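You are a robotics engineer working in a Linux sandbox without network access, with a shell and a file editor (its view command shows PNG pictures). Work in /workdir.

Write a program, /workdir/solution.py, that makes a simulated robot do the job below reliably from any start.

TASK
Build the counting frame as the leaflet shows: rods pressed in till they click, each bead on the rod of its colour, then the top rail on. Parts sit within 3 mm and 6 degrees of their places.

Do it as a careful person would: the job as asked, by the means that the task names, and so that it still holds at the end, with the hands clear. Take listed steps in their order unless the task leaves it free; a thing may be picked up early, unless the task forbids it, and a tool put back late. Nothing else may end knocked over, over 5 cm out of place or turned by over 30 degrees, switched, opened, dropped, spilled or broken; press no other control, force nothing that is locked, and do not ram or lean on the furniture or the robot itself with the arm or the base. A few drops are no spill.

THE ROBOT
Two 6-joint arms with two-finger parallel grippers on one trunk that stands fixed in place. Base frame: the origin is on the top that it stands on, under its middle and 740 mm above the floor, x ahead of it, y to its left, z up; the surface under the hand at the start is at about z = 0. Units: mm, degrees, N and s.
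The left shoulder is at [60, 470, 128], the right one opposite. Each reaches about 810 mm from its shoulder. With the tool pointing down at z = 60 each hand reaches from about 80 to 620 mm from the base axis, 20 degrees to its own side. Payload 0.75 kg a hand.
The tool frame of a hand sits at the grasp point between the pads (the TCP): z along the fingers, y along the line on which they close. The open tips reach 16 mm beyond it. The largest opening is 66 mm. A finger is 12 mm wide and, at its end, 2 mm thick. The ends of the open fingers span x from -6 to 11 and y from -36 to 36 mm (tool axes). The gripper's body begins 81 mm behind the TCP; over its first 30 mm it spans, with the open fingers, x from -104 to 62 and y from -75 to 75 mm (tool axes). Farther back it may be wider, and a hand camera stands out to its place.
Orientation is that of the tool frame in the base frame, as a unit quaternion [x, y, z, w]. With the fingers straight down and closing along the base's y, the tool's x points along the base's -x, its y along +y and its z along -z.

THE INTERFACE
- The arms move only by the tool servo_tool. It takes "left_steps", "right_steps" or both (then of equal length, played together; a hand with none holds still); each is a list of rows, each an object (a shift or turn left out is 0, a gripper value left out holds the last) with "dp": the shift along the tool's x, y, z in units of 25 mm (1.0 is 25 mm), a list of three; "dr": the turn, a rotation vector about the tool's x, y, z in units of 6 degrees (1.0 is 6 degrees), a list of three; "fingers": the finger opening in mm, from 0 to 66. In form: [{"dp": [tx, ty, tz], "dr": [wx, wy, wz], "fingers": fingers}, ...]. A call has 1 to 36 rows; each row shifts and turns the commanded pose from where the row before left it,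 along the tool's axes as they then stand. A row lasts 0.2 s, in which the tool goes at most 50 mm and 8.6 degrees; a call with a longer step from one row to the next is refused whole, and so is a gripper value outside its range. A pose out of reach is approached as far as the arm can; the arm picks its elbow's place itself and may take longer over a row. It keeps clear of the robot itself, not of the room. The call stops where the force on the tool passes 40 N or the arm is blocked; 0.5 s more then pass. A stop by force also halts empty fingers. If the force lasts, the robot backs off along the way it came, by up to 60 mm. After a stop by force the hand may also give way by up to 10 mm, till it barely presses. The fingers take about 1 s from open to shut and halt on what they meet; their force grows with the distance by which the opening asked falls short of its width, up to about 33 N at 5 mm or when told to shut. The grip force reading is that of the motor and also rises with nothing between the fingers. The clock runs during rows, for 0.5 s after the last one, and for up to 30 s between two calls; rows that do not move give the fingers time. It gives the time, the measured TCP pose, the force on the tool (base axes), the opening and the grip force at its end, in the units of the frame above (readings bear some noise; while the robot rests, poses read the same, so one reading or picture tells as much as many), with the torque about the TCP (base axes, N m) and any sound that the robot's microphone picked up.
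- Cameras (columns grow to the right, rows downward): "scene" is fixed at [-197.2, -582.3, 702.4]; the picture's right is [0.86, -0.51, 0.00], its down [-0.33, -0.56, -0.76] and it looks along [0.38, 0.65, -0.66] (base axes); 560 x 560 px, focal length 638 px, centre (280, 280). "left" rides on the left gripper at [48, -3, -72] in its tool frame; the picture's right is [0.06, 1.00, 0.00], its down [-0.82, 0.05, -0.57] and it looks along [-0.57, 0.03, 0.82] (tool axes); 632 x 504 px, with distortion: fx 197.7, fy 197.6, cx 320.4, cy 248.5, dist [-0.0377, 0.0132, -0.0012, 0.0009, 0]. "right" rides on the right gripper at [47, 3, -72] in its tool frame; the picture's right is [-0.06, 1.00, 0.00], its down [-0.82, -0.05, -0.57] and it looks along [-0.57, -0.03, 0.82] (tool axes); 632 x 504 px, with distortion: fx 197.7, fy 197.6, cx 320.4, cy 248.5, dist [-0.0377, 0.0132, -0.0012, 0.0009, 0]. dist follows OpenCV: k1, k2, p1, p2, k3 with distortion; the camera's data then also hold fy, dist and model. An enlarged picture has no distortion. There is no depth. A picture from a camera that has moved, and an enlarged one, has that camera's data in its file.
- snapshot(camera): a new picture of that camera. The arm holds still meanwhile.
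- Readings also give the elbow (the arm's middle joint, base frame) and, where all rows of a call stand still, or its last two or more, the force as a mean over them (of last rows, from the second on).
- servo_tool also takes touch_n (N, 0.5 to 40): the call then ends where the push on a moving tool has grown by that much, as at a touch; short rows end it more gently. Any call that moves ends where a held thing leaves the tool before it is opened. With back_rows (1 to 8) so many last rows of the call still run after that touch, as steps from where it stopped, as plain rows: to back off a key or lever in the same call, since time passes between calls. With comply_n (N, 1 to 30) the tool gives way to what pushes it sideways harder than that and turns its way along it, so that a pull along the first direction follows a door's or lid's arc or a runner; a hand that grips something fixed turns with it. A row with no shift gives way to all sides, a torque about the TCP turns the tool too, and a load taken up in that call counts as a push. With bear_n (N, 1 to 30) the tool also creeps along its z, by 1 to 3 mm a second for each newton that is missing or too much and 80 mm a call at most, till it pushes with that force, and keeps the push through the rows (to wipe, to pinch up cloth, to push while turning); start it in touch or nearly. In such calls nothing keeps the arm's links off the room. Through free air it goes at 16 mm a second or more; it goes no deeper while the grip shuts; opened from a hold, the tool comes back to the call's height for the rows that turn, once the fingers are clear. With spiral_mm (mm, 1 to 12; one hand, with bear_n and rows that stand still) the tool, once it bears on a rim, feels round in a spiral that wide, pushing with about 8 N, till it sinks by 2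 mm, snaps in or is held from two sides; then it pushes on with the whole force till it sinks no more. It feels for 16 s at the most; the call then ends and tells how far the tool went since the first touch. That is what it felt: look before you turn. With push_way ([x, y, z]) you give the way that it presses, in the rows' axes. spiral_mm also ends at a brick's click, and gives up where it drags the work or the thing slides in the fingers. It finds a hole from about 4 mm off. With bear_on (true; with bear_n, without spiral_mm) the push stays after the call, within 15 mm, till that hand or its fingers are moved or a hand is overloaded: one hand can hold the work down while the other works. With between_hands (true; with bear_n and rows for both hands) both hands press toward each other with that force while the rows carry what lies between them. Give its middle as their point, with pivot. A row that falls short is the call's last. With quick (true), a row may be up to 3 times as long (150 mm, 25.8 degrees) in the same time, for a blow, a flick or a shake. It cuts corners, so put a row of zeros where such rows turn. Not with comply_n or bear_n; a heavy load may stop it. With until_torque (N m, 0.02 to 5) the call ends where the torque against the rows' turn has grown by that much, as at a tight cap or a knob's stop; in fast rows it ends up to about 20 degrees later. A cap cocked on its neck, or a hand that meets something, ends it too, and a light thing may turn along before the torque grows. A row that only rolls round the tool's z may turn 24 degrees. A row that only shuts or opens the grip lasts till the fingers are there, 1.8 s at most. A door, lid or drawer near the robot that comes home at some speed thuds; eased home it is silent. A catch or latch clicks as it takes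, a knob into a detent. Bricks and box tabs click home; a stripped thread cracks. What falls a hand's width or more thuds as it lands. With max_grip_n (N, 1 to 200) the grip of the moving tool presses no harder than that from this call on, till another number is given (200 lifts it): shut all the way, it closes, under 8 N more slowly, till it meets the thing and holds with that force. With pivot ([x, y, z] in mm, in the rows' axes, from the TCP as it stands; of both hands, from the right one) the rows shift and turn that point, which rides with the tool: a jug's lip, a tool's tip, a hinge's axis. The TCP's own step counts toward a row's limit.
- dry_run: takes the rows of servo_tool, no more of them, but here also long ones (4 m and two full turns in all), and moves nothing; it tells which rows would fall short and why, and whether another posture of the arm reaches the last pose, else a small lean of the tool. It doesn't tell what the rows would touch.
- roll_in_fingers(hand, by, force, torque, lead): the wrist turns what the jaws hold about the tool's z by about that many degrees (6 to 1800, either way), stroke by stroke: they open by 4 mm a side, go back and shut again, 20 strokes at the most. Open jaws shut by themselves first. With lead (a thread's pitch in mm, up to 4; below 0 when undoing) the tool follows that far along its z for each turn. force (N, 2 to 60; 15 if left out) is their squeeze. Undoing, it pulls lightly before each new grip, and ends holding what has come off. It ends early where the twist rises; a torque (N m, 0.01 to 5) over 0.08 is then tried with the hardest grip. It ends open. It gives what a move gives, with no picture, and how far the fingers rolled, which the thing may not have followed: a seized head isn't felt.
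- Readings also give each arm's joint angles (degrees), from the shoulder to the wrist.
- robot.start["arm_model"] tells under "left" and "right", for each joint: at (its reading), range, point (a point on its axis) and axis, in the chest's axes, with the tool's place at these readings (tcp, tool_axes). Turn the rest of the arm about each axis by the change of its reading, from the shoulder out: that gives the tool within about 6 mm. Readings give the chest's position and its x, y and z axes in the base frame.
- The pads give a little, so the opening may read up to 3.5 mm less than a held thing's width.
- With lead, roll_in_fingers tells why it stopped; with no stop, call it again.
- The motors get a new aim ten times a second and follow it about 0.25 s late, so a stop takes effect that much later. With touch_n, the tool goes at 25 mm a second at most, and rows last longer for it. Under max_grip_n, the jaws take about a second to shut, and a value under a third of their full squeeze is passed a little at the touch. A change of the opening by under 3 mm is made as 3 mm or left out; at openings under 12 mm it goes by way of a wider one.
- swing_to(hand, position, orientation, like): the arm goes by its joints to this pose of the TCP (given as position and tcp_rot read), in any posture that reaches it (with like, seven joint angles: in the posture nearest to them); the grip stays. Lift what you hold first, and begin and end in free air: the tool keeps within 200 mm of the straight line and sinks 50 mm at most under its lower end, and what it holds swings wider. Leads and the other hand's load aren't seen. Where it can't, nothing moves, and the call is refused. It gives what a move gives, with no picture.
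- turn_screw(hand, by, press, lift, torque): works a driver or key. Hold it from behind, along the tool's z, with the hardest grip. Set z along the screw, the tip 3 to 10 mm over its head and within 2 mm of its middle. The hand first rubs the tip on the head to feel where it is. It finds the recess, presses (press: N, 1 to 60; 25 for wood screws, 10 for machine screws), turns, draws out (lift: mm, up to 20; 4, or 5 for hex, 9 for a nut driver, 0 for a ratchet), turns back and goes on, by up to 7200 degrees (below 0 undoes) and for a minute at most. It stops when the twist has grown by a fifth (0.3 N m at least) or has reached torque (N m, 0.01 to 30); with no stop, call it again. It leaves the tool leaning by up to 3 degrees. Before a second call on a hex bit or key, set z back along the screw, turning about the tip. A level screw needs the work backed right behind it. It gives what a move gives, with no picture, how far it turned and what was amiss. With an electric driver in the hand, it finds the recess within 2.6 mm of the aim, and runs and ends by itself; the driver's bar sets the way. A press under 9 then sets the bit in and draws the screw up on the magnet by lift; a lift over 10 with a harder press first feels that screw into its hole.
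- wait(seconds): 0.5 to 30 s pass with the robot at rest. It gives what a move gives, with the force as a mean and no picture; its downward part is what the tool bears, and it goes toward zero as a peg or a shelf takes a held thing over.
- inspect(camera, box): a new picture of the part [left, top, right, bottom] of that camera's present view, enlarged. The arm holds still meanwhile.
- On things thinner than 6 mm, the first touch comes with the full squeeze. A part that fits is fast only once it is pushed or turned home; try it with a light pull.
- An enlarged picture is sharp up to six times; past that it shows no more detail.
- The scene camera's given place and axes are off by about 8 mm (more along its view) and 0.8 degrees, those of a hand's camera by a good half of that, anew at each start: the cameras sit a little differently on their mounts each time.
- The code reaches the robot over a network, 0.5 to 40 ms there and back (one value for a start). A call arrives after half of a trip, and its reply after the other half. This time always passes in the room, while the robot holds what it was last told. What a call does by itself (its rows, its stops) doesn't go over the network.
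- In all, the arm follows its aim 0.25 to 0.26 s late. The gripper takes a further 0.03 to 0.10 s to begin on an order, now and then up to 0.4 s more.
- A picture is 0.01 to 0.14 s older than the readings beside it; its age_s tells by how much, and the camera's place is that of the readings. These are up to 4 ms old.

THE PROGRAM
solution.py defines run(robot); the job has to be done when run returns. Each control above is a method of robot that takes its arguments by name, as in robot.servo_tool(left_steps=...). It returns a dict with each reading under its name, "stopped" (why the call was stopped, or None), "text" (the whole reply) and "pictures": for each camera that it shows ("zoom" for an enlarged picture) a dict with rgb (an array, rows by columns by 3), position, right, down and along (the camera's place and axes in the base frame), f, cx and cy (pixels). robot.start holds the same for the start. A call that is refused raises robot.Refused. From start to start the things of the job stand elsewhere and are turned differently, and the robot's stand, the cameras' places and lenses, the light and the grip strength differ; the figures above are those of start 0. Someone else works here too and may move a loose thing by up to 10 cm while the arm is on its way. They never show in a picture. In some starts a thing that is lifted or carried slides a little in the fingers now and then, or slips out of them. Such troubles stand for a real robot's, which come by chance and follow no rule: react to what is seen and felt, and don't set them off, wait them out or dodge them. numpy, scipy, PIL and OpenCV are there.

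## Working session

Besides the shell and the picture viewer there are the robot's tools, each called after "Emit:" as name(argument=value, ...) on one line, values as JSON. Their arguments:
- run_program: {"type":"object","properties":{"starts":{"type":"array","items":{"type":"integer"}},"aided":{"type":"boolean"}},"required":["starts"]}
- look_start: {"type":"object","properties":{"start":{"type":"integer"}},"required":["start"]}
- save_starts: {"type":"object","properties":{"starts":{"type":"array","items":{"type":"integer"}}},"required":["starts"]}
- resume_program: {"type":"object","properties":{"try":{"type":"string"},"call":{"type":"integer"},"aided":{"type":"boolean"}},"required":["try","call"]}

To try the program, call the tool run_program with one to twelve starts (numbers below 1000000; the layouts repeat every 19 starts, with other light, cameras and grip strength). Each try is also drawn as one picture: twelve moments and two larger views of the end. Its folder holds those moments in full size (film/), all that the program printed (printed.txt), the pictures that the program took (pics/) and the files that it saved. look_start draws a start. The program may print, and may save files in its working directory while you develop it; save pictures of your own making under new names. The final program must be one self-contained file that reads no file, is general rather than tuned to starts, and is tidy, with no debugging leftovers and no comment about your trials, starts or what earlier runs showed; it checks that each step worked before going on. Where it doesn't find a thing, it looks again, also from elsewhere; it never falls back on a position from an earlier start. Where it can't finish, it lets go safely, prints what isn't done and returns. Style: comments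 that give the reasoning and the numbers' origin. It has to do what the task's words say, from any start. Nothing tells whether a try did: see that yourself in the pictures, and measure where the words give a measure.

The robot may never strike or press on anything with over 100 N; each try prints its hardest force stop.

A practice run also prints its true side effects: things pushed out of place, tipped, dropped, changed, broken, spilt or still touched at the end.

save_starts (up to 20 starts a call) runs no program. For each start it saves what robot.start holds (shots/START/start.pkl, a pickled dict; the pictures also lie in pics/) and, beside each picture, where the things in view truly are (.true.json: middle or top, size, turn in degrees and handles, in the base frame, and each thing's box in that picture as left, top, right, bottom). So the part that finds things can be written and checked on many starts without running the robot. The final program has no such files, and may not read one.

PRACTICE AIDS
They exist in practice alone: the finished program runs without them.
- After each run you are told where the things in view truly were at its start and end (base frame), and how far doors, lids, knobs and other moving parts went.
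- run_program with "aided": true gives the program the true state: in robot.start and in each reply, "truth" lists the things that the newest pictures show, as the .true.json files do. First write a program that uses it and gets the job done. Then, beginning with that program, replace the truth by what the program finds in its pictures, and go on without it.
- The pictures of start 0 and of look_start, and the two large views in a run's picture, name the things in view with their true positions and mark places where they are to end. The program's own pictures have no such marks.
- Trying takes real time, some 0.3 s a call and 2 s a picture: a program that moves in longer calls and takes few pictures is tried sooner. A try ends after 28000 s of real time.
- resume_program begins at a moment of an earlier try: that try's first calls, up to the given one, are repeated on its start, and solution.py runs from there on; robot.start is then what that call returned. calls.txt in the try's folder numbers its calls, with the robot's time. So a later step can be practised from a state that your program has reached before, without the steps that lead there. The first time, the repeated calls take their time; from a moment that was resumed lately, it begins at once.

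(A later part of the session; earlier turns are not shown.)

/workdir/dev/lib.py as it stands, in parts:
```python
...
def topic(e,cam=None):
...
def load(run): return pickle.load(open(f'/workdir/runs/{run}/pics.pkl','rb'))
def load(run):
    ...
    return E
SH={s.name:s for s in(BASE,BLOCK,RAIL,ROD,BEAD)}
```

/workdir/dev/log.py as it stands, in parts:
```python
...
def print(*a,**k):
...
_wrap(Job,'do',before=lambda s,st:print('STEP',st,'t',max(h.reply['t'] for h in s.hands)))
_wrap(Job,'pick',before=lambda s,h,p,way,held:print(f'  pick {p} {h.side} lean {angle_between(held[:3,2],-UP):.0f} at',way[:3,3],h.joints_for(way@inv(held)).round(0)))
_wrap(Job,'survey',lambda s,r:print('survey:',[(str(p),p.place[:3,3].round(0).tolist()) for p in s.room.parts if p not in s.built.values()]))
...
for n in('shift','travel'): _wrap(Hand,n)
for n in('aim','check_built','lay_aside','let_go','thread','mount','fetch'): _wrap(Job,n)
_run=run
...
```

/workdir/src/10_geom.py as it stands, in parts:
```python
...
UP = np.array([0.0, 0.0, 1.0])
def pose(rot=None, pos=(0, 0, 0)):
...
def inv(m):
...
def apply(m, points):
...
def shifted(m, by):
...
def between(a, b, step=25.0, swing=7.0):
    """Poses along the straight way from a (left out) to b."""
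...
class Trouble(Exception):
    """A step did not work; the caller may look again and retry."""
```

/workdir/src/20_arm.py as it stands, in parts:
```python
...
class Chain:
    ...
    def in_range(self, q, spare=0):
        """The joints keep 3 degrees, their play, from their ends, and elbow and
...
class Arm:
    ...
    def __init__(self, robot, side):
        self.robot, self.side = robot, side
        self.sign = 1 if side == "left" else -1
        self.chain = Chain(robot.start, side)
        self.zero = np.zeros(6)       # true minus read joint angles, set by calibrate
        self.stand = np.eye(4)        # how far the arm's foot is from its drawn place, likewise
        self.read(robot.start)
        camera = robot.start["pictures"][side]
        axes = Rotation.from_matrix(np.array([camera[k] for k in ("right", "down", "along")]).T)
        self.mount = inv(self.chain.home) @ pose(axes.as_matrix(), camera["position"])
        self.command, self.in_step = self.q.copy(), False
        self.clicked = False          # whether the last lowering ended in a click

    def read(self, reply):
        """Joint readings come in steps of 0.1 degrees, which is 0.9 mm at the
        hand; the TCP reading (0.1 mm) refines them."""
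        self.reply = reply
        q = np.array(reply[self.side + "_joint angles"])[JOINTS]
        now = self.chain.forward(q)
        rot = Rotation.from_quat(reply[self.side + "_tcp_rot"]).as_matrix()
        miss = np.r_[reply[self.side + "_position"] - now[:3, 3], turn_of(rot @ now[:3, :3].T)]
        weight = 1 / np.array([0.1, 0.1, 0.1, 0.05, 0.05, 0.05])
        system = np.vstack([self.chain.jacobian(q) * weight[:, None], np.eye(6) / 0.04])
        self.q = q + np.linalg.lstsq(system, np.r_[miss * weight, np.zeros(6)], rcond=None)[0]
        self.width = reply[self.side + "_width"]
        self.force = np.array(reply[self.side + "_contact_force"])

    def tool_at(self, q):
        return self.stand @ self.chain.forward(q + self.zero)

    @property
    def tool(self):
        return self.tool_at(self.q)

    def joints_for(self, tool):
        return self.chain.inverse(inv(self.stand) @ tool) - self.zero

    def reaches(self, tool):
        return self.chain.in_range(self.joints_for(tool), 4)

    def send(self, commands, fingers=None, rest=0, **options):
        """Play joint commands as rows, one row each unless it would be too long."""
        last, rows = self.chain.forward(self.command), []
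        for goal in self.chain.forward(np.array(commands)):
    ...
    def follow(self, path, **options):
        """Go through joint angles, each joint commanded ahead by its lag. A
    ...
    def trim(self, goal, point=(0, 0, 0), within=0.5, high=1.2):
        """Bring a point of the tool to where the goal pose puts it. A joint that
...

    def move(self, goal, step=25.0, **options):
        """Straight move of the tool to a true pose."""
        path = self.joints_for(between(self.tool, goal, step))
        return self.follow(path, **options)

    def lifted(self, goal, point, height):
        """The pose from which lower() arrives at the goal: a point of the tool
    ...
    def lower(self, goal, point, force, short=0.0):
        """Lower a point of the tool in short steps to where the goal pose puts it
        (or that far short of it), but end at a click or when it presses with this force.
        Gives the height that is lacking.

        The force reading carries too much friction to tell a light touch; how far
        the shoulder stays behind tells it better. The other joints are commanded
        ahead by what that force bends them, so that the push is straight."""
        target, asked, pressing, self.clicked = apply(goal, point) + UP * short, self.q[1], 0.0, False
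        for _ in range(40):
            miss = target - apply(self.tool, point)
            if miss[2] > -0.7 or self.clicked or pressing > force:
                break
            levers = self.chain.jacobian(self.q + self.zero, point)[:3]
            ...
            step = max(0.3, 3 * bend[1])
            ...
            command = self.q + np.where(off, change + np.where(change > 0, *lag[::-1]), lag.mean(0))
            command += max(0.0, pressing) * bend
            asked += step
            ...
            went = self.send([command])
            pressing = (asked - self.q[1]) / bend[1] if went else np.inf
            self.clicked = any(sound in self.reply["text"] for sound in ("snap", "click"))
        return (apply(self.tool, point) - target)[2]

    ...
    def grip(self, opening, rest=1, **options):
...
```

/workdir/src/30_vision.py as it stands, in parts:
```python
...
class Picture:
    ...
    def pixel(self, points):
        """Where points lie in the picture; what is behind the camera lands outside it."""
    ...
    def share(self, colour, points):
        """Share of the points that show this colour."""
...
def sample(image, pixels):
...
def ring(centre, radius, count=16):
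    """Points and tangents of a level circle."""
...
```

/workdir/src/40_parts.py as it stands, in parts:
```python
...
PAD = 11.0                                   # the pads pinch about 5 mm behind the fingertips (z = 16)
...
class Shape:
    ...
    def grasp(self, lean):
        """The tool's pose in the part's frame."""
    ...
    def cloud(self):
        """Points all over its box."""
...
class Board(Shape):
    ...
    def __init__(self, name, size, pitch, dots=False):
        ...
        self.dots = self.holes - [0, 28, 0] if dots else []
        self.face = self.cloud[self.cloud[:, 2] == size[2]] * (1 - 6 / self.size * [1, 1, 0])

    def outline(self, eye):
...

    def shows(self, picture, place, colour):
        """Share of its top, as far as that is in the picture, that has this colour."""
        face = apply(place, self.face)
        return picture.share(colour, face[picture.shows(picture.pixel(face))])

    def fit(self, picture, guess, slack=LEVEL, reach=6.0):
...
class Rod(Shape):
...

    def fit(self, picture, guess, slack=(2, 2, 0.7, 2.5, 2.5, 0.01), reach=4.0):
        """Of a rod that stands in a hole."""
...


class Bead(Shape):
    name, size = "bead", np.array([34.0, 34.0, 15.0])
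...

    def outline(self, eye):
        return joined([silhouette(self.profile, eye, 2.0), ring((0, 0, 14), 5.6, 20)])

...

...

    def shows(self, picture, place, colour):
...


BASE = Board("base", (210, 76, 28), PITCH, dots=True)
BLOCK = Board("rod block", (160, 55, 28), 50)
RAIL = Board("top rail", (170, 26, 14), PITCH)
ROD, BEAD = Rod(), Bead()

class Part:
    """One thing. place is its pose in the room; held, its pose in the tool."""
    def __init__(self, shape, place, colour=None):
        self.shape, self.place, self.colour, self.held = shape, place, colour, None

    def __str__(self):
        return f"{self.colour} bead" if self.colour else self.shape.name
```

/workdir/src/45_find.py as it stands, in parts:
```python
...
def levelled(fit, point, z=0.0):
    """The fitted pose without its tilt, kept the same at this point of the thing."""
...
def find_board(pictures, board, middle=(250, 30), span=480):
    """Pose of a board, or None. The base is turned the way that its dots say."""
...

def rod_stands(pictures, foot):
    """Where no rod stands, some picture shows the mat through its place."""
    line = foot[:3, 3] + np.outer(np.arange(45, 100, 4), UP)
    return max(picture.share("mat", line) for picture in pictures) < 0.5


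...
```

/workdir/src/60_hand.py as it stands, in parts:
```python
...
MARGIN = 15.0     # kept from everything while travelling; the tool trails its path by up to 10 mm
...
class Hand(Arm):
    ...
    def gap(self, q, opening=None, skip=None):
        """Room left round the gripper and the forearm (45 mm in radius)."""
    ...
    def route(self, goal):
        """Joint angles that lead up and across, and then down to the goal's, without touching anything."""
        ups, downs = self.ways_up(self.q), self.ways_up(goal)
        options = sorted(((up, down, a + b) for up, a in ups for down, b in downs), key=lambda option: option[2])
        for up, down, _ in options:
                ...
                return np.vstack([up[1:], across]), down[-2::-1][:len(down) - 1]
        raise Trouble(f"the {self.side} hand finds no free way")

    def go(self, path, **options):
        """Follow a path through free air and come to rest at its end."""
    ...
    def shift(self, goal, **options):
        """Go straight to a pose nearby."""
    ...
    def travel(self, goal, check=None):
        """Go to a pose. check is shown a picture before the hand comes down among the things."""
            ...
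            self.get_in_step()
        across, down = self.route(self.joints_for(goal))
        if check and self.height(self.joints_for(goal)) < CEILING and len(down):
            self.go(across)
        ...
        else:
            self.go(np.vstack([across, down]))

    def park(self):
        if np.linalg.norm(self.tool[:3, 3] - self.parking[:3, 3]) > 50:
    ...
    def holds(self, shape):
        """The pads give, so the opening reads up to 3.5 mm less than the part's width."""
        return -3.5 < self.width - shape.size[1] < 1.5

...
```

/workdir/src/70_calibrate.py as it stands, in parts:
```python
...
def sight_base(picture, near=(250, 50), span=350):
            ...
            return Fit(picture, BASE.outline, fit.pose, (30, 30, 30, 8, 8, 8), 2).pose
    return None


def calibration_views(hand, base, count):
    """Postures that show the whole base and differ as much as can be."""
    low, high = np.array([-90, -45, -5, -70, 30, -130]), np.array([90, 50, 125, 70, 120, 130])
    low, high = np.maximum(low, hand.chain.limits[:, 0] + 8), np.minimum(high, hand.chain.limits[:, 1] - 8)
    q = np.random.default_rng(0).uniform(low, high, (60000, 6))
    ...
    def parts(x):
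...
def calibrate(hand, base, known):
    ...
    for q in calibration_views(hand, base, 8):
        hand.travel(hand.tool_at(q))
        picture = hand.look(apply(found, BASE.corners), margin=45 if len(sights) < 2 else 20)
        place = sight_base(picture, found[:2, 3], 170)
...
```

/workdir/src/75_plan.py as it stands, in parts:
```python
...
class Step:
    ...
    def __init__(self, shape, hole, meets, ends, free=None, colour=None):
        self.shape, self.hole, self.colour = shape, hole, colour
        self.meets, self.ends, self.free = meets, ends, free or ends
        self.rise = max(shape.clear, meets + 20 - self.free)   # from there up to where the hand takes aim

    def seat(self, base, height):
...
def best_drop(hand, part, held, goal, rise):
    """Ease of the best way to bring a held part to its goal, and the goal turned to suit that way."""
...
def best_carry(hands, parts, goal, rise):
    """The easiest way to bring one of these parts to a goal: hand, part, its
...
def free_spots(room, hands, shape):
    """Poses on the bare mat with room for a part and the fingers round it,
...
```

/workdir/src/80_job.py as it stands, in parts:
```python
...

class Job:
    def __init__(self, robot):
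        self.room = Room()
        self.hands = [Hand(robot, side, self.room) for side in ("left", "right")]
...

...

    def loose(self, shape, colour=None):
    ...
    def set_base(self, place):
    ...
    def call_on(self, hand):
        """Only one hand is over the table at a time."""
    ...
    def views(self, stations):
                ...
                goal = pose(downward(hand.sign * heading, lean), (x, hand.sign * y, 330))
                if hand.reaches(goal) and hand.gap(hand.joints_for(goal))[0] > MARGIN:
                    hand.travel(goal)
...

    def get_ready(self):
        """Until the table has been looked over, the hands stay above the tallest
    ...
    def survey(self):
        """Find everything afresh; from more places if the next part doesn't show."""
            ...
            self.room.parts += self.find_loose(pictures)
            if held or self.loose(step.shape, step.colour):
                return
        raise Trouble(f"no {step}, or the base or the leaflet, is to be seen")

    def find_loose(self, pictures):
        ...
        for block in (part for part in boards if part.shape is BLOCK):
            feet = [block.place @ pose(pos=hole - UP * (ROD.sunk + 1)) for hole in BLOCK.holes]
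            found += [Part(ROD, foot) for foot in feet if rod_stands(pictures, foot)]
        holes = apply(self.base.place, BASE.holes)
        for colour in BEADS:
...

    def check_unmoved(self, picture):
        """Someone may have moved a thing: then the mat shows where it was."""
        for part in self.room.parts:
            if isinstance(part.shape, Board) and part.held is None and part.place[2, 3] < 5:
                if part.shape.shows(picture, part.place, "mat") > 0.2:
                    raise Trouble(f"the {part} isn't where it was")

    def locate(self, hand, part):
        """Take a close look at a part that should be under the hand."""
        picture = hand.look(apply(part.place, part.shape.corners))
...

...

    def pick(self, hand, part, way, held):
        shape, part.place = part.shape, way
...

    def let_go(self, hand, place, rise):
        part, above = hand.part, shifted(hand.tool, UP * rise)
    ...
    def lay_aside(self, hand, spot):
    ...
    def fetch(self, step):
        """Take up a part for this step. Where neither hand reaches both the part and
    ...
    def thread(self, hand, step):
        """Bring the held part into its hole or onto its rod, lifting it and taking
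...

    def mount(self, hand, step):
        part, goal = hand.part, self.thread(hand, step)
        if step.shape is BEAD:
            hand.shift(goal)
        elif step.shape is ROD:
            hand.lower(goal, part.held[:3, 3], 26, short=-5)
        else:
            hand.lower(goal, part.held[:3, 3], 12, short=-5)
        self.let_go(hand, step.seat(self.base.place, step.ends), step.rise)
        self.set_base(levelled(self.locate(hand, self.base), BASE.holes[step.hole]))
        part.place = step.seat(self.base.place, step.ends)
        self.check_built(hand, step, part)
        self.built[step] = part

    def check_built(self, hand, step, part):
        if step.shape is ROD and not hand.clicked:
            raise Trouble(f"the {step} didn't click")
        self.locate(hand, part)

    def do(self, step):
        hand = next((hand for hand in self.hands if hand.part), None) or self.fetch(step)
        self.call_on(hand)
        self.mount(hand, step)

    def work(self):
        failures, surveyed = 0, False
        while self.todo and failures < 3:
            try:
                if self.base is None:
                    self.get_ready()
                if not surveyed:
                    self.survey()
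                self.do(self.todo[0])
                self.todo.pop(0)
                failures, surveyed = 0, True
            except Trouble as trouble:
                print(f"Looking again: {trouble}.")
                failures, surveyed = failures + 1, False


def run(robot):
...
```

```bash
cd /workdir && python - <<'E'
import re
def sub(f,a,b,n=1):
    s=open(f).read(); assert s.count(a)>=1,(f,a); open(f,'w').write(s.replace(a,b) if n==0 else s.replace(a,b,n))
f='src/20_arm.py'
sub(f,'''        self.read(robot.start)
        camera''','''        self.clicked = False          # set by any click that is heard
        self.pressing = 0.0           # the force that the last lowering ended with
        self.read(robot.start)
        camera''')
sub(f,'''        self.clicked = False          # whether the last lowering ended in a click
''','')
sub(f,'''        self.force = np.array(reply[self.side + "_contact_force"])
''','''        self.force = np.array(reply[self.side + "_contact_force"])
        self.clicked |= any(sound in line for line in reply.get("text", "").splitlines()
                            for sound in ("snap", "click") if line.startswith("heard"))
''')
sub(f,'''    def move(self, goal, step=25.0, **options):
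        """Straight move of the tool to a true pose."""
        path = self.joints_for(between(self.tool, goal, step))
        return self.follow(path, **options)

''','')
sub(f,'''        target, asked, pressing, self.clicked = apply(goal, point) + UP * short, self.q[1], 0.0, False
''','''        target, asked, self.pressing = apply(goal, point) + UP * short, self.q[1], 0.0
''')
sub(f,'self.clicked or pressing > force','self.clicked or self.pressing > force')
sub(f,'max(0.0, pressing) * bend','max(0.0, self.pressing) * bend')
sub(f,'''            pressing = (asked - self.q[1]) / bend[1] if went else np.inf
            self.clicked = any(sound in self.reply["text"] for sound in ("snap", "click"))
''','''            self.pressing = (asked - self.q[1]) / bend[1] if went else np.inf
''')
f='src/40_parts.py'
sub(f,'ring((0, 0, 14), 5.6, 20)','ring((0, 0, 13.6), 5.6, 20)')
sub(f,'''class Bead(Shape):''','''class PinHeldRod(Rod):
    """A rod that is taken by its pin, the fingertips just above its shoulder."""
    thickness, grip_height, clear = 7.0, Rod.shoulder + 6.5, 36.0


class Bead(Shape):''')
sub(f,'ROD, BEAD = Rod(), Bead()','ROD, PIN, BEAD = Rod(), PinHeldRod(), Bead()')
sub(f,'''    @property
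    def corners(self):''','''    @property
    def thickness(self):
        return self.size[1]

    @property
    def corners(self):''')
sub(f,'slack=(2, 2, 0.7, 2.5, 2.5, 0.01), reach=4.0','slack=(4, 4, 1, 2.5, 2.5, 0.01), reach=6.0')
sub(f,'''        self.face = self.cloud[self.cloud[:, 2] == size[2]] * (1 - 6 / self.size * [1, 1, 0])
''','''        self.face = self.cloud[self.cloud[:, 2] == size[2]] * (1 - 6 / self.size * [1, 1, 0])
''')
f='src/45_find.py'
sub(f,'''def rod_stands(pictures, foot):
    """Where no rod stands, some picture shows the mat through its place."""
    line = foot[:3, 3] + np.outer(np.arange(45, 100, 4), UP)
    return max(picture.share("mat", line) for picture in pictures) < 0.5
''','''def rod_stands(pictures, hole):
    """A rod is paler than the wood round its hole, and an empty hole much darker; most of all in blue."""
    middle, around = ring(hole, 1.5)[0], ring(hole, 10)[0]
    for picture in pictures:
        inside, outside = (np.median(sample(picture.rgb[..., 2], picture.pixel(points)[None]))
                           for points in (middle, around))
        if picture.share("wood", around) > 0.6 and inside < 0.6 * outside:
            return False
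    return True
''')
f='src/60_hand.py'
sub(f,'''        """Joint angles that lead up and across, and then down to the goal's, without touching anything."""
''','''        """Joint angles that lead up and across, and then down to the goal's,
        without touching anything. None if there is no such way."""
''')
sub(f,'''        raise Trouble(f"the {self.side} hand finds no free way")

''','''        return None

    def can_go(self, goal):
        q = self.joints_for(goal)
        return self.chain.in_range(q) and self.gap(q)[0] > MARGIN and self.route(q) is not None

''')
sub(f,'''        across, down = self.route(self.joints_for(goal))
''','''        route = self.route(self.joints_for(goal))
        if route is None:
            raise Trouble(f"the {self.side} hand finds no free way")
        across, down = route
''')
sub(f,'''            self.go(np.vstack([across, down]))
''','''            self.go(np.vstack([across, down]))
        self.in_step = False
''')
sub(f,'self.width - shape.size[1] <','self.width - shape.thickness <')
f='src/70_calibrate.py'
sub(f,'''        hand.travel(hand.tool_at(q))
''','''        if not hand.can_go(hand.tool_at(q)):
            continue
        hand.travel(hand.tool_at(q))
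''')
f='src/80_job.py'
sub(f,'''if hand.reaches(goal) and hand.gap(hand.joints_for(goal))[0] > MARGIN:''','''if hand.reaches(goal) and hand.can_go(goal):''')
sub(f,'''            feet = [block.place @ pose(pos=hole - UP * (ROD.sunk + 1)) for hole in BLOCK.holes]
            found += [Part(ROD, foot) for foot in feet if rod_stands(pictures, foot)]
''','''            found += [Part(ROD, pose(pos=hole - UP * (ROD.sunk + 1))) for hole in apply(block.place, BLOCK.holes)
                      if rod_stands(pictures, hole)]
''')
E
python - <<'E'
s=open('/workdir/src/80_job.py').read()
a=s.index('    def check_unmoved'); b=s.index('    def locate')
s=s[:a]+'''    def check_unmoved(self, picture):
        """Someone may have moved a thing: then the mat shows where it was. The
        outer 12 mm don't count, as the hands themselves drag things a little."""
        for part in self.room.parts:
            if isinstance(part.shape, Board) and part.held is None and part.place[2, 3] < 5:
                if part.shape.shows(picture, part.place, "mat", inset=12) > 0.2:
                    raise Trouble(f"the {part} isn't where it was")

'''+s[b:]
a=s.index('    def pick('); b=s.index('    def let_go')
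s=s[:a]+'''    def take(self, hand, part, way, held):
        """Shut the fingers on a part."""
        shape, part.place = part.shape, way
        self.call_on(hand)
        hand.grip(shape.opening, rest=0)
        hand.travel(shifted(way @ inv(held), UP * shape.clear), self.check_unmoved)
        fit = self.locate(hand, part)
        part.place = fit.pose if isinstance(shape, Rod) else levelled(fit, UP * shape.size[2], fit.pose[2, 3])
        goal = part.place @ inv(held)
        hand.shift(shifted(goal, UP * 3), touch_n=20)
        hand.trim(goal, (0, 0, PAD), within=0.8)
        hand.grip(0, rest=2)
        if not hand.holds(shape):
            hand.grip(shape.opening)
            raise Trouble(f"the fingers didn't shut on the {part}")
        hand.part, part.held, hand.clicked = part, held, False

    def pick(self, hand, part, way, held):
        self.take(hand, part, way, held)
        hand.shift(shifted(hand.tool, UP * part.shape.clear))

'''+s[b:]
a=s.index('    def mount(')
s=s[:a]+'''    def mount(self, hand, step):
        part, goal = hand.part, self.thread(hand, step)
        if step.shape is BEAD:
            hand.shift(goal)
        else:
            hand.lower(goal, part.held[:3, 3], PUSH[step.shape], short=-5)
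            if hand.pressing < 5 and not hand.clicked:
                raise Trouble(f"the {step} met no seat")
        self.built[step], part.fast = part, hand.clicked
        self.let_go(hand, step.seat(self.base.place, step.ends), step.rise)

    def press_home(self, step):
        """A rod that hasn't clicked stands straight in its hole once it is let go.
        Taken by its pin, it can't slide in the fingers: their tips bear on its shoulder."""
        rod = self.built[step]
        rod.shape = PIN
        plan = best_carry(self.hands, [rod], rod.place, PIN.clear)
        if plan is None:
            raise Trouble(f"the {step} is out of reach")
        hand = plan[0]
        self.take(*plan)
        hand.lower(hand.tool, rod.held[:3, 3], PUSH[PIN], short=-8)
        rod.fast = hand.clicked
        self.let_go(hand, rod.place, PIN.clear)
        return hand

    def look_at(self, step):
        """Bring a hand above the part of this step."""
        part = self.built[step]
        options = [(*best_drop(hand, part, inv(part.shape.grasp(lean)), step.seat(self.base.place, step.free),
                               step.rise), hand, lean) for hand in self.hands for lean in part.shape.leans]
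        score, way, hand, lean = max(options, key=lambda option: option[0] - 0.4 * abs(option[3]))
        if score == -np.inf:
            raise Trouble(f"the {step} is out of reach")
        self.call_on(hand)
        hand.travel(shifted(way @ part.shape.grasp(lean), UP * step.rise), self.check_unmoved)
        return hand

    def confirm(self, hand, step):
        """See that the part sits where it should; a rod must have clicked, too."""
        part = self.built[step]
        if step.shape is ROD and not part.fast:
            hand = self.press_home(step)
        self.set_base(levelled(self.locate(hand, self.base), BASE.holes[step.hole]))
        fit = self.locate(hand, part)
        high = (apply(fit.pose, part.shape.corners) - apply(part.place, part.shape.corners))[:, 2].max()
        if step.shape is ROD and not part.fast and high > 0.7:
            raise Trouble(f"the {step} doesn't click")
        if high > 3:
            raise Trouble(f"the {step} doesn't sit well")

    def do(self, step):
        if step in self.built:
            hand = self.look_at(step)
        else:
            hand = next((hand for hand in self.hands if hand.part), None) or self.fetch(step)
            self.call_on(hand)
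            self.mount(hand, step)
        self.confirm(hand, step)

    def work(self):
        failures, surveyed = 0, False
        while self.todo and failures < 5:
            try:
                if self.base is None:
                    self.get_ready()
                if not surveyed:
                    self.survey()
                self.do(self.todo[0])
                self.todo.pop(0)
                failures, surveyed = 0, True
            except Trouble as trouble:
                print(f"Looking again: {trouble}.")
                failures, surveyed = failures + 1, False

    def leave(self):
        """Set down what is still held, and take the hands away."""
        for hand in self.hands:
            try:
                if hand.part:
                    self.lay_aside(hand, next(spot for spot in free_spots(self.room, [hand], hand.part.shape)))
                hand.park()
            except Trouble as trouble:
                print(f"Not cleared away: {trouble}.")


def run(robot):
    job = Job(robot)
    job.work()
    job.leave()
    print("Not done: " + ", ".join(map(str, job.todo)) + "." if job.todo else "The counting frame is built.")
'''
s=s.replace('''            if held or self.loose(step.shape, step.colour):
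                return
''','''            left = len(self.loose(step.shape, step.colour))
            if step in self.built and left >= sum(other.kind == step.kind for other in self.todo):
                self.room.parts.remove(self.built.pop(step))   # it has come off again
            if held or left or step in self.built:
                return
''')
s=s.replace('''

class Job:''','''
# Hardest push. A rod clicks at about 15 N, and slides in the fingers at 20 to 26 N.
PUSH = {ROD: 22, PIN: 32, RAIL: 12}


class Job:''')
open('/workdir/src/80_job.py','w').write(s)
def sub(f,a,b):
    s=open(f).read(); assert s.count(a)==1,(f,a); open(f,'w').write(s.replace(a,b))
sub('/workdir/src/75_plan.py','''        self.shape, self.hole, self.colour = shape, hole, colour
''','''        self.shape, self.hole, self.colour, self.kind = shape, hole, colour, (shape, colour)
''')
f='/workdir/src/40_parts.py'
sub(f,'''        self.face = self.cloud[self.cloud[:, 2] == size[2]] * (1 - 6 / self.size * [1, 1, 0])
''','''        self.face = self.cloud[self.cloud[:, 2] == size[2]]
''')
sub(f,'''    def shows(self, picture, place, colour):
        """Share of its top, as far as that is in the picture, that has this colour."""
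        face = apply(place, self.face)
        return picture.share(colour, face[picture.shows(picture.pixel(face))])
''','''    def shows(self, picture, place, colour, inset=3):
        """Share of its top, as far as that is in the picture, that has this colour."""
        face = apply(place, self.face * (1 - 2 * inset / self.size * [1, 1, 0]))
        face = face[picture.shows(picture.pixel(face))]
        return picture.share(colour, face) if len(face) > 12 else 0.0
''')
sub(f,'''        self.shape, self.place, self.colour, self.held = shape, place, colour, None
''','''        self.shape, self.place, self.colour, self.held = shape, place, colour, None
        self.fast = False   # whether it has clicked home
''')
E
cd /workdir; grep -n "heard" -r runs/017_start3/log.txt | head -3; sed -i "s/for n in('aim','check_built','lay_aside'/for n in('aim','confirm','press_home','look_at','lay_aside'/" dev/log.py; sed -i "s/_wrap(Job,'pick',before/_wrap(Job,'take',before/" dev/log.py; sed -i "s/SH={s.name:s for s in(BASE,BLOCK,RAIL,ROD,BEAD)}/SH={s.name:s for s in(BASE,BLOCK,RAIL,ROD,BEAD)}/" dev/lib.py
cat > dev/t18.py <<'E'
from lib import *
def dark(p,hole):
    around=ring(hole,10)[0]
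    if p.share('wood',around)<0.6: return np.nan
    v=p.rgb[...,2]
    return np.median(sample(v,p.pixel(ring(hole,1.5)[0])[None]))/np.median(sample(v,p.pixel(around)[None]))
for run in sys.argv[1:]:
  P=load(run)
  idx=[i for i,e in enumerate(P) if e['tag'].startswith('survey')]
  for k in range(0,len(idx),6):
    pics=[topic(P[i]) for i in idx[k:k+6]]
    block=find_board(pics,BLOCK)
    if block is None: continue
    for hole in apply(block,BLOCK.holes):
        print(run,k,rod_stands(pics,hole),np.array([dark(p,hole) for p in pics]))
E
PYTHONPATH=dev:$PYTHONPATH python dev/t18.py 017_start10 017_start3 014_start{0,12,16,18,2,9}; python -c "
import pickle; s=pickle.load(open('/workdir/shots/0/start.pkl','rb')); print(s.keys()); print(s.get('text','')[:300])"
```

```text
11:   !! send ['do', 'mount', 'lower'] True None ['heard: snap'] t 136.3 [159.3   35.07 102.01]
23:   !! send ['do', 'mount', 'lower'] True None ['heard: snap'] t 170.3 [220.31  30.91 100.22]
35:   !! send ['do', 'mount', 'lower'] True None ['heard: snap'] t 204.9 [281.91  26.66 101.33]
017_start10 0 False [0.53 0.79 0.9   nan 0.45  nan]
017_start10 0 False [0.46 0.69 0.71  nan  nan  nan]
017_start10 0 False [0.49 0.58 0.55  nan  nan  nan]
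017_start10 6 False [ nan 0.08 0.08  nan 0.09  nan]
017_start10 6 False [ nan 0.04 0.11  nan  nan  nan]
017_start10 6 True [ nan 0.66 0.69  nan  nan  nan]
017_start10 12 False [0.16 0.05 0.12  nan 0.03  nan]
017_start10 12 False [ nan 0.02 0.09  nan  nan  nan]
017_start10 12 True [ nan 0.64 0.68  nan  nan  nan]
017_start3 0 True [0.8  1.13  nan  nan 0.7   nan]
017_start3 0 True [0.78 1.3   nan  nan  nan  nan]
017_start3 0 False [0.78 1.14  nan 0.45  nan  nan]
014_start0 0 True [0.77 1.04  nan  nan 0.63  nan]
014_start0 0 False [0.75 1.11  nan  nan 0.46  nan]
014_start0 0 False [0.7  1.    nan  nan 0.52  nan]
014_start12 0 True [0.72 0.82 1.   0.76 0.7  0.76]
014_start12 0 True [0.72 0.75 1.    nan 0.7   nan]
014_start12 0 False [0.58 0.78 0.99  nan 0.79  nan]
014_start16 0 True [0.75 0.94 1.15  nan 0.63  nan]
014_start16 0 True [0.78 1.   1.52  nan  nan  nan]
014_start16 0 True [0.77 0.96 1.31  nan  nan  nan]
014_start18 0 True [0.63 0.86 1.04 0.6  0.63  nan]
014_start18 0 False [0.62 0.77 0.91  nan 0.58  nan]
014_start18 0 False [0.55 0.78 0.81  nan  nan  nan]
014_start2 0 False [0.67 0.67 0.74 0.86  nan 0.52]
014_start2 0 False [0.55 0.66 0.59 0.6   nan 0.53]
014_start2 0 False [0.52 0.58 0.65 0.71  nan  nan]
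014_start9 0 True [0.84 1.24  nan  nan 0.65  nan]
014_start9 0 False [0.86 1.09  nan 0.57  nan  nan]
014_start9 0 False [0.74 0.88  nan 0.56  nan  nan]
dict_keys(['stopped', 'text', 't', 'left_position', 'left_tcp_rot', 'left_contact_force', 'left_moment', 'left_width', 'left_finger_force', 'left_joint angles', 'left_elbow', 'right_position', 'right_tcp_rot', 'right_contact_force', 'right_moment', 'right_width', 'right_finger_force', 'right_joint angles', 'right_elbow', 'chest position', 'chest axes', 'pictures', 'arm_model'])
t: 0.0
left_position: [345.5, 79.0, 218.7]
left_tcp_rot: [0.0, 1.0, 0.005, -0.004]
left_contact_force: [-0.6, 0.6, 0.2]
left_moment: [0.05, 0.0, -0.01]
left_width: 66.1
left_finger_force: 0.0
left_joint angles: [53.8, 27.5, 0.0, 52.6, 0.0, 100.7, 53.8]
left_elbow: [173.0, 316.1, 367.1]
right_positio
```

```bash
cd /workdir && python - <<'E'
f='src/45_find.py'; s=open(f).read()
s=s.replace('inside < 0.6 * outside','inside < 0.3 * outside').replace('''"""A rod is paler than the wood round its hole, and an empty hole much darker; most of all in blue."""''','''"""A rod's foot is at least half as bright as the wood round it; an empty hole, a tenth (in blue)."""''')
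open(f,'w').write(s)
E
cat > mk.sh <<'E'
#!/bin/bash
cd /workdir; cat src/*.py dev/log.py > solution.py; python -m py_compile solution.py && python -m pyflakes solution.py 2>/dev/null | head
E
chmod +x mk.sh; ./mk.sh
```

```text
(no output)
```

Emit:
run_program(starts=[10,20,21,23,26,31])

```text
start 10: the program ran to its end; ended at 854 s after 693 calls; force stops 0; side effects: none; picture: runs/018_start10/film.png
truly, at the start (base frame, mm): counting frame base middle [211.0, 94.0, 14.0], turned -140.0 degrees; top rail middle [142.0, 355.0, 7.0], turned -170.0 degrees; bead middle [221.0, -111.0, 12.0], turned -105.0 degrees; bead middle [203.0, -165.0, 12.0], turned -105.0 degrees; bead middle [189.0, -218.0, 12.0], turned -105.0 degrees; bead middle [273.0, -123.0, 12.0], turned -105.0 degrees; bead middle [264.0, -178.0, 12.0], turned -105.0 degrees; bead middle [243.0, -236.0, 12.0], turned -105.0 degrees; bead middle [334.0, -139.0, 12.0], turned -105.0 degrees; bead middle [318.0, -198.0, 12.0], turned -105.0 degrees; bead middle [301.0, -250.0, 12.0], turned -105.0 degrees; rod middle [314.0, 416.0, 69.0], turned -82.0 degrees; rod middle [322.0, 367.0, 69.0], turned -82.0 degrees; rod middle [329.0, 317.0, 69.0], turned -82.0 degrees; bead tray middle [260.0, -180.0, 6.0], turned -105.0 degrees; leaflet middle [531.0, 95.0, 133.0], turned -102.0 degrees
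truly, at the end (base frame, mm): counting frame base middle [214.0, 96.0, 14.0], turned -142.0 degrees; top rail middle [142.0, 355.0, 7.0], turned -170.0 degrees; bead middle [166.0, 58.0, 81.0], turned -112.0 degrees; bead middle [263.0, 134.0, 51.0], turned -114.0 degrees; bead middle [215.0, 96.0, 51.0], turned -97.0 degrees; bead middle [263.0, 134.0, 36.0], turned -84.0 degrees; bead middle [165.0, 58.0, 51.0], turned -53.0 degrees; bead middle [165.0, 58.0, 36.0], turned -113.0 degrees; bead middle [215.0, 96.0, 36.0], turned -55.0 degrees; bead middle [166.0, 58.0, 66.0], turned -7.0 degrees; bead middle [263.0, 133.0, 66.0], turned 82.0 degrees; rod middle [165.0, 58.0, 70.0], turned -136.0 degrees; rod middle [214.0, 96.0, 70.0], turned -90.0 degrees; rod middle [263.0, 134.0, 70.0], turned -89.0 degrees; rod block middle [319.0, 368.0, 14.0], turned -82.0 degrees; bead tray middle [260.0, -180.0, 6.0], turned -105.0 degrees
Looking again: the left hand was stopped on its way: None.
Looking again: the left hand was stopped on its way: stopped in row 2 (left hand): the force on the tool changed by as much as was asked; the commanded pose now lies on the row's line, as far along as the tool got.
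Looking again: the red bead isn't where it was.
Looking again: the left hand was stopped on its way: None.
Looking again: the left hand was stopped on its way: None.
Looking again: the left hand was stopped on its way: None.
Looking again: the left hand was stopped on its way: None.
Looking again: the left hand was stopped on its way: None.
Not done: top rail.

start 20: the program ran to its end; ended at 835 s after 664 calls; force stops 0; side effects: none; picture: runs/018_start20/film.png
truly, at the start (base frame, mm): counting frame base middle [257.0, 55.0, 14.0], turned 99.0 degrees; top rail middle [238.0, 320.0, 7.0], turned 40.0 degrees; bead middle [250.0, -138.0, 12.0], turned -94.0 degrees; bead middle [243.0, -193.0, 12.0], turned -94.0 degrees; bead middle [240.0, -249.0, 12.0], turned -94.0 degrees; bead middle [304.0, -139.0, 12.0], turned -94.0 degrees; bead middle [305.0, -195.0, 12.0], turned -94.0 degrees; bead middle [297.0, -256.0, 12.0], turned -94.0 degrees; bead middle [367.0, -143.0, 12.0], turned -94.0 degrees; bead middle [362.0, -204.0, 12.0], turned -94.0 degrees; bead middle [356.0, -259.0, 12.0], turned -94.0 degrees; rod middle [386.0, 223.0, 69.0], turned -103.0 degrees; rod middle [375.0, 175.0, 69.0], turned -103.0 degrees; rod middle [363.0, 126.0, 69.0], turned -103.0 degrees; rod block middle [375.0, 175.0, 14.0], turned -103.0 degrees; bead tray middle [302.0, -197.0, 6.0], turned -94.0 degrees
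truly, at the end (base frame, mm): counting frame base middle [259.0, 52.0, 14.0], turned 99.0 degrees; top rail middle [259.0, 52.0, 123.0], turned -81.0 degrees; bead middle [249.0, 113.0, 36.0], turned -112.0 degrees; bead middle [268.0, -8.0, 51.0], turned -36.0 degrees; bead middle [259.0, 52.0, 51.0], turned -67.0 degrees; bead middle [268.0, -8.0, 36.0], turned -88.0 degrees; bead middle [249.0, 113.0, 51.0], turned -179.0 degrees; bead middle [249.0, 113.0, 66.0], turned -113.0 degrees; bead middle [258.0, 52.0, 36.0], turned -62.0 degrees; bead middle [249.0, 114.0, 81.0], turned -18.0 degrees; bead middle [269.0, -9.0, 66.0], turned -68.0 degrees; rod middle [249.0, 114.0, 70.0], turned -125.0 degrees; rod middle [259.0, 52.0, 70.0], turned -80.0 degrees; rod middle [269.0, -9.0, 70.0], turned -79.0 degrees; bead tray middle [302.0, -197.0, 6.0], turned -94.0 degrees; rod block middle [373.0, 176.0, 14.0], turned -103.0 degrees
Looking again: the yellow bead isn't where it was.
Looking again: the base isn't where it was.
Looking again: the base isn't where it was.
Looking again: the base isn't where it was.
Looking again: the base isn't where it was.
The counting frame is built.

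start 21: the program ran to its end; ended at 759 s after 600 calls; force stops 0; side effects: none; picture: runs/018_start21/film.png
truly, at the start (base frame, mm): counting frame base middle [410.0, 34.0, 14.0], turned 24.0 degrees; top rail middle [337.0, 326.0, 7.0], turned 137.0 degrees; bead middle [257.0, -207.0, 12.0], turned -61.0 degrees; bead middle [282.0, -258.0, 12.0], turned -61.0 degrees; bead middle [309.0, -306.0, 12.0], turned -61.0 degrees; bead middle [303.0, -179.0, 12.0], turned -61.0 degrees; bead middle [335.0, -226.0, 12.0], turned -61.0 degrees; bead middle [361.0, -282.0, 12.0], turned -61.0 degrees; bead middle [359.0, -149.0, 12.0], turned -61.0 degrees; bead middle [387.0, -202.0, 12.0], turned -61.0 degrees; bead middle [412.0, -252.0, 12.0], turned -61.0 degrees; rod middle [536.0, 359.0, 69.0], turned -94.0 degrees; rod middle [533.0, 309.0, 69.0], turned -94.0 degrees; rod middle [529.0, 259.0, 69.0], turned -94.0 degrees; bead tray middle [333.0, -229.0, 6.0], turned -61.0 degrees; rod block middle [533.0, 309.0, 14.0], turned -94.0 degrees
truly, at the end (base frame, mm): counting frame base middle [419.0, 35.0, 14.0], turned 22.0 degrees; top rail middle [419.0, 35.0, 123.0], turned 22.0 degrees; bead middle [477.0, 59.0, 81.0], turned -37.0 degrees; bead middle [362.0, 12.0, 36.0], turned -36.0 degrees; bead middle [419.0, 35.0, 51.0], turned 82.0 degrees; bead middle [362.0, 12.0, 51.0], turned -66.0 degrees; bead middle [476.0, 58.0, 51.0], turned -85.0 degrees; bead middle [477.0, 59.0, 66.0], turned -37.0 degrees; bead middle [419.0, 35.0, 36.0], turned -112.0 degrees; bead middle [476.0, 58.0, 36.0], turned -38.0 degrees; bead middle [362.0, 11.0, 66.0], turned 7.0 degrees; rod middle [419.0, 35.0, 70.0], turned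 -85.0 degrees; rod middle [476.0, 58.0, 70.0], turned -129.0 degrees; rod middle [361.0, 12.0, 70.0], turned -83.0 degrees; bead tray middle [334.0, -229.0, 6.0], turned -61.0 degrees; rod block middle [530.0, 310.0, 14.0], turned -93.0 degrees
The counting frame is built.

start 23: the program ran to its end; ended at 960 s after 738 calls; force stops 0; side effects: none; picture: runs/018_start23/film.png
truly, at the start (base frame, mm): counting frame base middle [190.0, 25.0, 14.0], turned 109.0 degrees; top rail middle [120.0, 320.0, 7.0], turned -53.0 degrees; bead middle [136.0, -226.0, 12.0], turned -79.0 degrees; bead middle [144.0, -282.0, 12.0], turned -79.0 degrees; bead middle [156.0, -336.0, 12.0], turned -79.0 degrees; bead middle [188.0, -213.0, 12.0], turned -79.0 degrees; bead middle [205.0, -267.0, 12.0], turned -79.0 degrees; bead middle [212.0, -328.0, 12.0], turned -79.0 degrees; bead middle [250.0, -201.0, 12.0], turned -79.0 degrees; bead middle [262.0, -261.0, 12.0], turned -79.0 degrees; bead middle [270.0, -315.0, 12.0], turned -79.0 degrees; rod middle [310.0, 336.0, 69.0], turned -88.0 degrees; rod middle [312.0, 286.0, 69.0], turned -88.0 degrees; rod middle [314.0, 236.0, 69.0], turned -88.0 degrees; leaflet middle [501.0, 41.0, 133.0], turned -78.0 degrees; rod block middle [312.0, 286.0, 14.0], turned -88.0 degrees
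truly, at the end (base frame, mm): counting frame base middle [190.0, 26.0, 14.0], turned 109.0 degrees; top rail middle [120.0, 320.0, 7.0], turned -53.0 degrees; bead middle [170.0, 85.0, 81.0], turned -45.0 degrees; bead middle [210.0, -33.0, 51.0], turned -16.0 degrees; bead middle [190.0, 26.0, 36.0], turned -55.0 degrees; bead middle [210.0, -33.0, 36.0], turned -76.0 degrees; bead middle [170.0, 84.0, 51.0], turned -77.0 degrees; bead middle [170.0, 84.0, 66.0], turned -58.0 degrees; bead middle [190.0, 26.0, 51.0], turned -57.0 degrees; bead middle [170.0, 84.0, 36.0], turned -26.0 degrees; bead middle [210.0, -32.0, 66.0], turned -76.0 degrees; rod middle [170.0, 85.0, 70.0], turned -130.0 degrees; rod middle [190.0, 26.0, 70.0], turned -84.0 degrees; rod middle [210.0, -33.0, 70.0], turned -84.0 degrees; rod block middle [311.0, 287.0, 14.0], turned -88.0 degrees; bead tray middle [202.0, -270.0, 6.0], turned -79.0 degrees
Looking again: the left hand was stopped on its way: None.
Looking again: the yellow bead isn't where it was.
Looking again: no top rail is left.
Looking again: no top rail, or the base or the leaflet, is to be seen.
Looking again: no top rail, or the base or the leaflet, is to be seen.
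Looking again: no top rail, or the base or the leaflet, is to be seen.
Looking again: no top rail, or the base or the leaflet, is to be seen.
Not done: top rail.

start 26: the program ran to its end; ended at 1067 s after 851 calls; force stops 0; side effects: none; picture: runs/018_start26/film.png
truly, at the start (base frame, mm): counting frame base middle [161.0, 103.0, 14.0], turned 64.0 degrees; top rail middle [181.0, 345.0, 7.0], turned 51.0 degrees; bead middle [136.0, -168.0, 12.0], turned -56.0 degrees; bead middle [164.0, -216.0, 12.0], turned -56.0 degrees; bead middle [196.0, -262.0, 12.0], turned -56.0 degrees; bead middle [179.0, -136.0, 12.0], turned -56.0 degrees; bead middle [214.0, -179.0, 12.0], turned -56.0 degrees; bead middle [245.0, -233.0, 12.0], turned -56.0 degrees; bead middle [231.0, -101.0, 12.0], turned -56.0 degrees; bead middle [265.0, -151.0, 12.0], turned -56.0 degrees; bead middle [294.0, -198.0, 12.0], turned -56.0 degrees; rod middle [332.0, 268.0, 69.0], turned -97.0 degrees; rod middle [325.0, 218.0, 69.0], turned -97.0 degrees; rod middle [319.0, 168.0, 69.0], turned -97.0 degrees; leaflet middle [528.0, 69.0, 133.0], turned -89.0 degrees; rod block middle [325.0, 218.0, 14.0], turned -97.0 degrees
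truly, at the end (base frame, mm): counting frame base middle [165.0, 106.0, 14.0], turned 63.0 degrees; top rail middle [78.0, 299.0, 7.0], turned 178.0 degrees; bead middle [193.0, 162.0, 36.0], turned -35.0 degrees; bead middle [138.0, 51.0, 36.0], turned -38.0 degrees; bead middle [165.0, 107.0, 51.0], turned 39.0 degrees; bead middle [138.0, 51.0, 51.0], turned -68.0 degrees; bead middle [194.0, 162.0, 81.0], turned 68.0 degrees; bead middle [165.0, 107.0, 36.0], turned -73.0 degrees; bead middle [137.0, 52.0, 66.0], turned 22.0 degrees; rod middle [193.0, 162.0, 70.0], turned -154.0 degrees; rod middle [165.0, 106.0, 70.0], turned -109.0 degrees; rod middle [137.0, 51.0, 70.0], turned -109.0 degrees; rod block middle [323.0, 221.0, 14.0], turned -97.0 degrees; bead tray middle [214.0, -183.0, 6.0], turned -56.0 degrees
Looking again: the left hand was stopped on its way: stopped in row 1 (left hand): the force on the tool changed by as much as was asked; the commanded pose now lies on the row's line, as far along as the tool got.
Looking again: the left hand was stopped on its way: stopped in row 3 (left hand): the force on the tool changed by as much as was asked; the commanded pose now lies on the row's line, as far along as the tool got.
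Looking again: the left hand was stopped on its way: stopped in row 2 (left hand): the force on the tool changed by as much as was asked; the commanded pose now lies on the row's line, as far along as the tool got.
Looking again: the base isn't where it was.
Looking again: no top rail, or the base or the leaflet, is to be seen.
Looking again: no top rail, or the base or the leaflet, is to be seen.
Looking again: no top rail, or the base or the leaflet, is to be seen.
Looking again: no top rail, or the base or the leaflet, is to be seen.
Not done: top rail.

start 31: the program ran to its end; ended at 959 s after 778 calls; force stops 0; side effects: none; picture: runs/018_start31/film.png
truly, at the start (base frame, mm): counting frame base middle [224.0, 177.0, 14.0], turned 55.0 degrees; top rail middle [452.0, 58.0, 7.0], turned -87.0 degrees; bead middle [194.0, -58.0, 12.0], turned -101.0 degrees; bead middle [180.0, -113.0, 12.0], turned -101.0 degrees; bead middle [170.0, -167.0, 12.0], turned -101.0 degrees; bead middle [247.0, -66.0, 12.0], turned -101.0 degrees; bead middle [242.0, -122.0, 12.0], turned -101.0 degrees; bead middle [226.0, -182.0, 12.0], turned -101.0 degrees; bead middle [310.0, -79.0, 12.0], turned -101.0 degrees; bead middle [297.0, -138.0, 12.0], turned -101.0 degrees; bead middle [284.0, -192.0, 12.0], turned -101.0 degrees; rod middle [403.0, 308.0, 69.0], turned -85.0 degrees; rod middle [407.0, 258.0, 69.0], turned -85.0 degrees; rod middle [411.0, 209.0, 69.0], turned -85.0 degrees; bead tray middle [239.0, -124.0, 6.0], turned -101.0 degrees; leaflet middle [603.0, -20.0, 133.0], turned -96.0 degrees
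truly, at the end (base frame, mm): counting frame base middle [229.0, 173.0, 14.0], turned 53.0 degrees; top rail middle [76.0, 300.0, 7.0], turned 180.0 degrees; bead middle [267.0, 223.0, 51.0], turned -151.0 degrees; bead middle [191.0, 124.0, 51.0], turned -46.0 degrees; bead middle [229.0, 172.0, 51.0], turned -92.0 degrees; bead middle [191.0, 123.0, 36.0], turned -120.0 degrees; bead middle [266.0, 222.0, 36.0], turned -111.0 degrees; bead middle [266.0, 222.0, 66.0], turned -64.0 degrees; bead middle [229.0, 172.0, 36.0], turned -141.0 degrees; bead middle [267.0, 223.0, 81.0], turned -127.0 degrees; bead middle [192.0, 123.0, 66.0], turned -78.0 degrees; rod middle [266.0, 222.0, 70.0], turned -93.0 degrees; rod middle [229.0, 173.0, 70.0], turned -65.0 degrees; rod middle [191.0, 123.0, 70.0], turned -94.0 degrees; rod block middle [404.0, 260.0, 14.0], turned -85.0 degrees
Looking again: the yellow bead isn't where it was.
Looking again: the left hand was stopped on its way: stopped in row 2 (left hand): the force on the tool changed by as much as was asked; the commanded pose now lies on the row's line, as far along as the tool got.
Looking again: the base isn't where it was.
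Looking again: no top rail, or the base or the leaflet, is to be seen.
Looking again: no top rail, or the base or the leaflet, is to be seen.
Looking again: no top rail, or the base or the leaflet, is to be seen.
Not done: top rail.
```

```bash
cd /workdir; for s in 10 23; do echo == $s; grep -n -B4 -A1 "Looking again" runs/018_start$s/log.txt | grep -v survey: | cut -c1-260 | head -70; done
```

```text
== 10
40-  pick red bead left lean 20 at [ 269.54 -125.24    3.82] [ 66.  54.  45.  12.  67. -41.]
41-   [42] locate red bead: sup 0.97 d [-0.14  0.07  2.24] [ 0.36 -1.71  0.  ]
42-   trim True [-0.31 -0.48 -0.38] [ 0.17 -0.5   0.17]
43-   !! send ['do', 'mount', 'thread', 'aim', 'travel', 'follow'] False None ['left hand out of reach, approached as far as the arm can: row 5 (row 5: the arm is stretched; short by 12.0 mm and 0.0 degrees)'] t 260.0 [ 267.13 -110.52  174.4 ]
44:Looking again: the left hand was stopped on its way: None.
--
53-STEP red bead at the red dot t 317.6
54-  pick red bead left lean 20 at [ 199.67 -166.87    3.84] [78. 56. 40. -3. 65.  4.]
55-   [54] locate red bead: sup 0.99 d [-0.94 -0.43  2.33] [ 0.2  -1.22  0.  ]
56-   !! send ['do', 'fetch', 'take', 'shift', 'follow'] False stopped in row 2 (left hand): the force on the tool changed by as much as was asked; the commanded pose now lies on the row's line, as far along as the tool got [] t 326.0 [ 198.91 -162.31   51.06]
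57:Looking again: the left hand was stopped on its way: stopped in row 2 (left hand): the force on the tool changed by as much as was asked; the commanded pose now lies on the row's line, as far along as the tool got.
--
67-   [65] locate base: sup 0.93 d [0.1  0.75 0.08] [-0.11  0.01 -0.64]
68-   [66] locate red bead: sup 0.81 d [-0.37  0.11  0.17] [ 2.02 -1.96 -0.  ]
69-STEP red bead at the red dot t 407.5
70-  pick red bead right lean 30 at [ 297.09 -253.98    3.85] [ 56.  20. 111. -23.  72. 146.]
71:Looking again: the red bead isn't where it was.
--
142-   [116] locate yellow bead: sup 0.73 d [-0.52 -0.39 -0.16] [-1.91  2.61 -0.  ]
143-STEP top rail t 690.5
144-  pick top rail left lean 30 at [144.26 353.73   0.  ] [ 28.  -5. 148.  18.  65.  25.]
145-   !! send ['do', 'fetch', 'take', 'travel', 'follow'] False None ["left hand out of reach, approached as far as the arm can: row 3 (row 3: the arm would meet the robot's body; short by 9.0 mm and 0.0 degrees)"] t 701.4 [151.62 354.7   96.58]
146:Looking again: the left hand was stopped on its way: None.
148-STEP top rail t 722.9
149-  pick top rail left lean 30 at [144.49 353.79   0.  ] [ 28.  -5. 148.  18.  65.  25.]
150-   !! send ['do', 'fetch', 'take', 'travel', 'follow'] False None ["left hand out of reach, approached as far as the arm can: row 3 (row 3: the arm would meet the robot's body; short by 11.0 mm and 0.0 degrees)"] t 739.1 [151.54 354.99  97.5 ]
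151:Looking again: the left hand was stopped on its way: None.
153-STEP top rail t 760.8
154-  pick top rail left lean 30 at [144.42 354.25   0.  ] [ 28.  -5. 148.  18.  65.  25.]
155-   !! send ['do', 'fetch', 'take', 'travel', 'follow'] False None ["left hand out of reach, approached as far as the arm can: row 3 (row 3: the arm would meet the robot's body; short by 9.0 mm and 0.0 degrees)"] t 776.5 [150.92 354.75  97.01]
156:Looking again: the left hand was stopped on its way: None.
158-STEP top rail t 797.8
159-  pick top rail left lean 30 at [144.24 353.81   0.  ] [ 28.  -5. 148.  18.  65.  25.]
160-   !! send ['do', 'fetch', 'take', 'travel', 'follow'] False None ["left hand out of reach, approached as far as the arm can: row 3 (row 3: the arm would meet the robot's body; short by 7.0 mm and 0.0 degrees)"] t 813.4 [151.21 354.1   95.81]
161:Looking again: the left hand was stopped on its way: None.
163-STEP top rail t 834.9
164-  pick top rail left lean 30 at [144.53 353.98   0.  ] [ 28.  -5. 148.  18.  65.  25.]
165-   !! send ['do', 'fetch', 'take', 'travel', 'follow'] False None ["left hand out of reach, approached as far as the arm can: row 3 (row 3: the arm would meet the robot's body; short by 9.0 mm and 0.0 degrees)"] t 850.7 [150.94 354.02  96.33]
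166:Looking again: the left hand was stopped on its way: None.
167-Not done: top rail.
== 23
4-  pick rod left lean 0 at [308.37 237.34   7.  ] [ 43.   2. 113.   1.  64. -31.]
5-   [27] locate rod: sup 0.98 d [-0.18 -0.08 -0.16] [-0.25 -0.33 -0.  ]
6-   trim True [-0.38  0.58 -0.39] [ 0.33  0.51 -0.24]
7-   !! send ['do', 'mount', 'thread', 'aim', 'travel', 'follow'] False None ['left hand out of reach, approached as far as the arm can: row 13 (row 13: the arm is stretched; short by 10.0 mm and 0.0 degrees)'] t 157.3 [212.92 -24.08 246.12]
8:Looking again: the left hand was stopped on its way: None.
--
111-   [91] locate base: sup 0.58 d [ 0.75  0.03 -0.54] [ 0.05 -0.01 -0.21]
112-   [92] locate yellow bead: sup 0.68 d [-0.39  0.2   0.42] [-0.78 -2.92  0.  ]
113-STEP yellow bead at the yellow dot t 531.0
114-  pick yellow bead right lean 10 at [ 209.41 -328.76    3.18] [ 54.  -8. 144. -14.  50. 137.]
115:Looking again: the yellow bead isn't where it was.
--
134-   lower 0.5 click False F [1.2 6.1 5.5] lat/z/Fz/est: 0.7/25/5/3 0.2/19/2/2 0.5/11/0/1 1.2/8/6/4 1.5/0/6/3 tilt [ 0.61 -0.1  -0.18]
135-   [111] locate base: sup 0.57 d [-0.28 -0.06 -0.5 ] [0.07 0.07 0.05]
136-   [112] locate yellow bead: sup 0.68 d [0.28 0.03 0.22] [-1.39 -3.01 -0.  ]
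137-STEP top rail t 635.9
138:Looking again: no top rail is left.
139:Looking again: no top rail, or the base or the leaflet, is to be seen.
140:Looking again: no top rail, or the base or the leaflet, is to be seen.
141:Looking again: no top rail, or the base or the leaflet, is to be seen.
142:Looking again: no top rail, or the base or the leaflet, is to be seen.
143-Not done: top rail.
```

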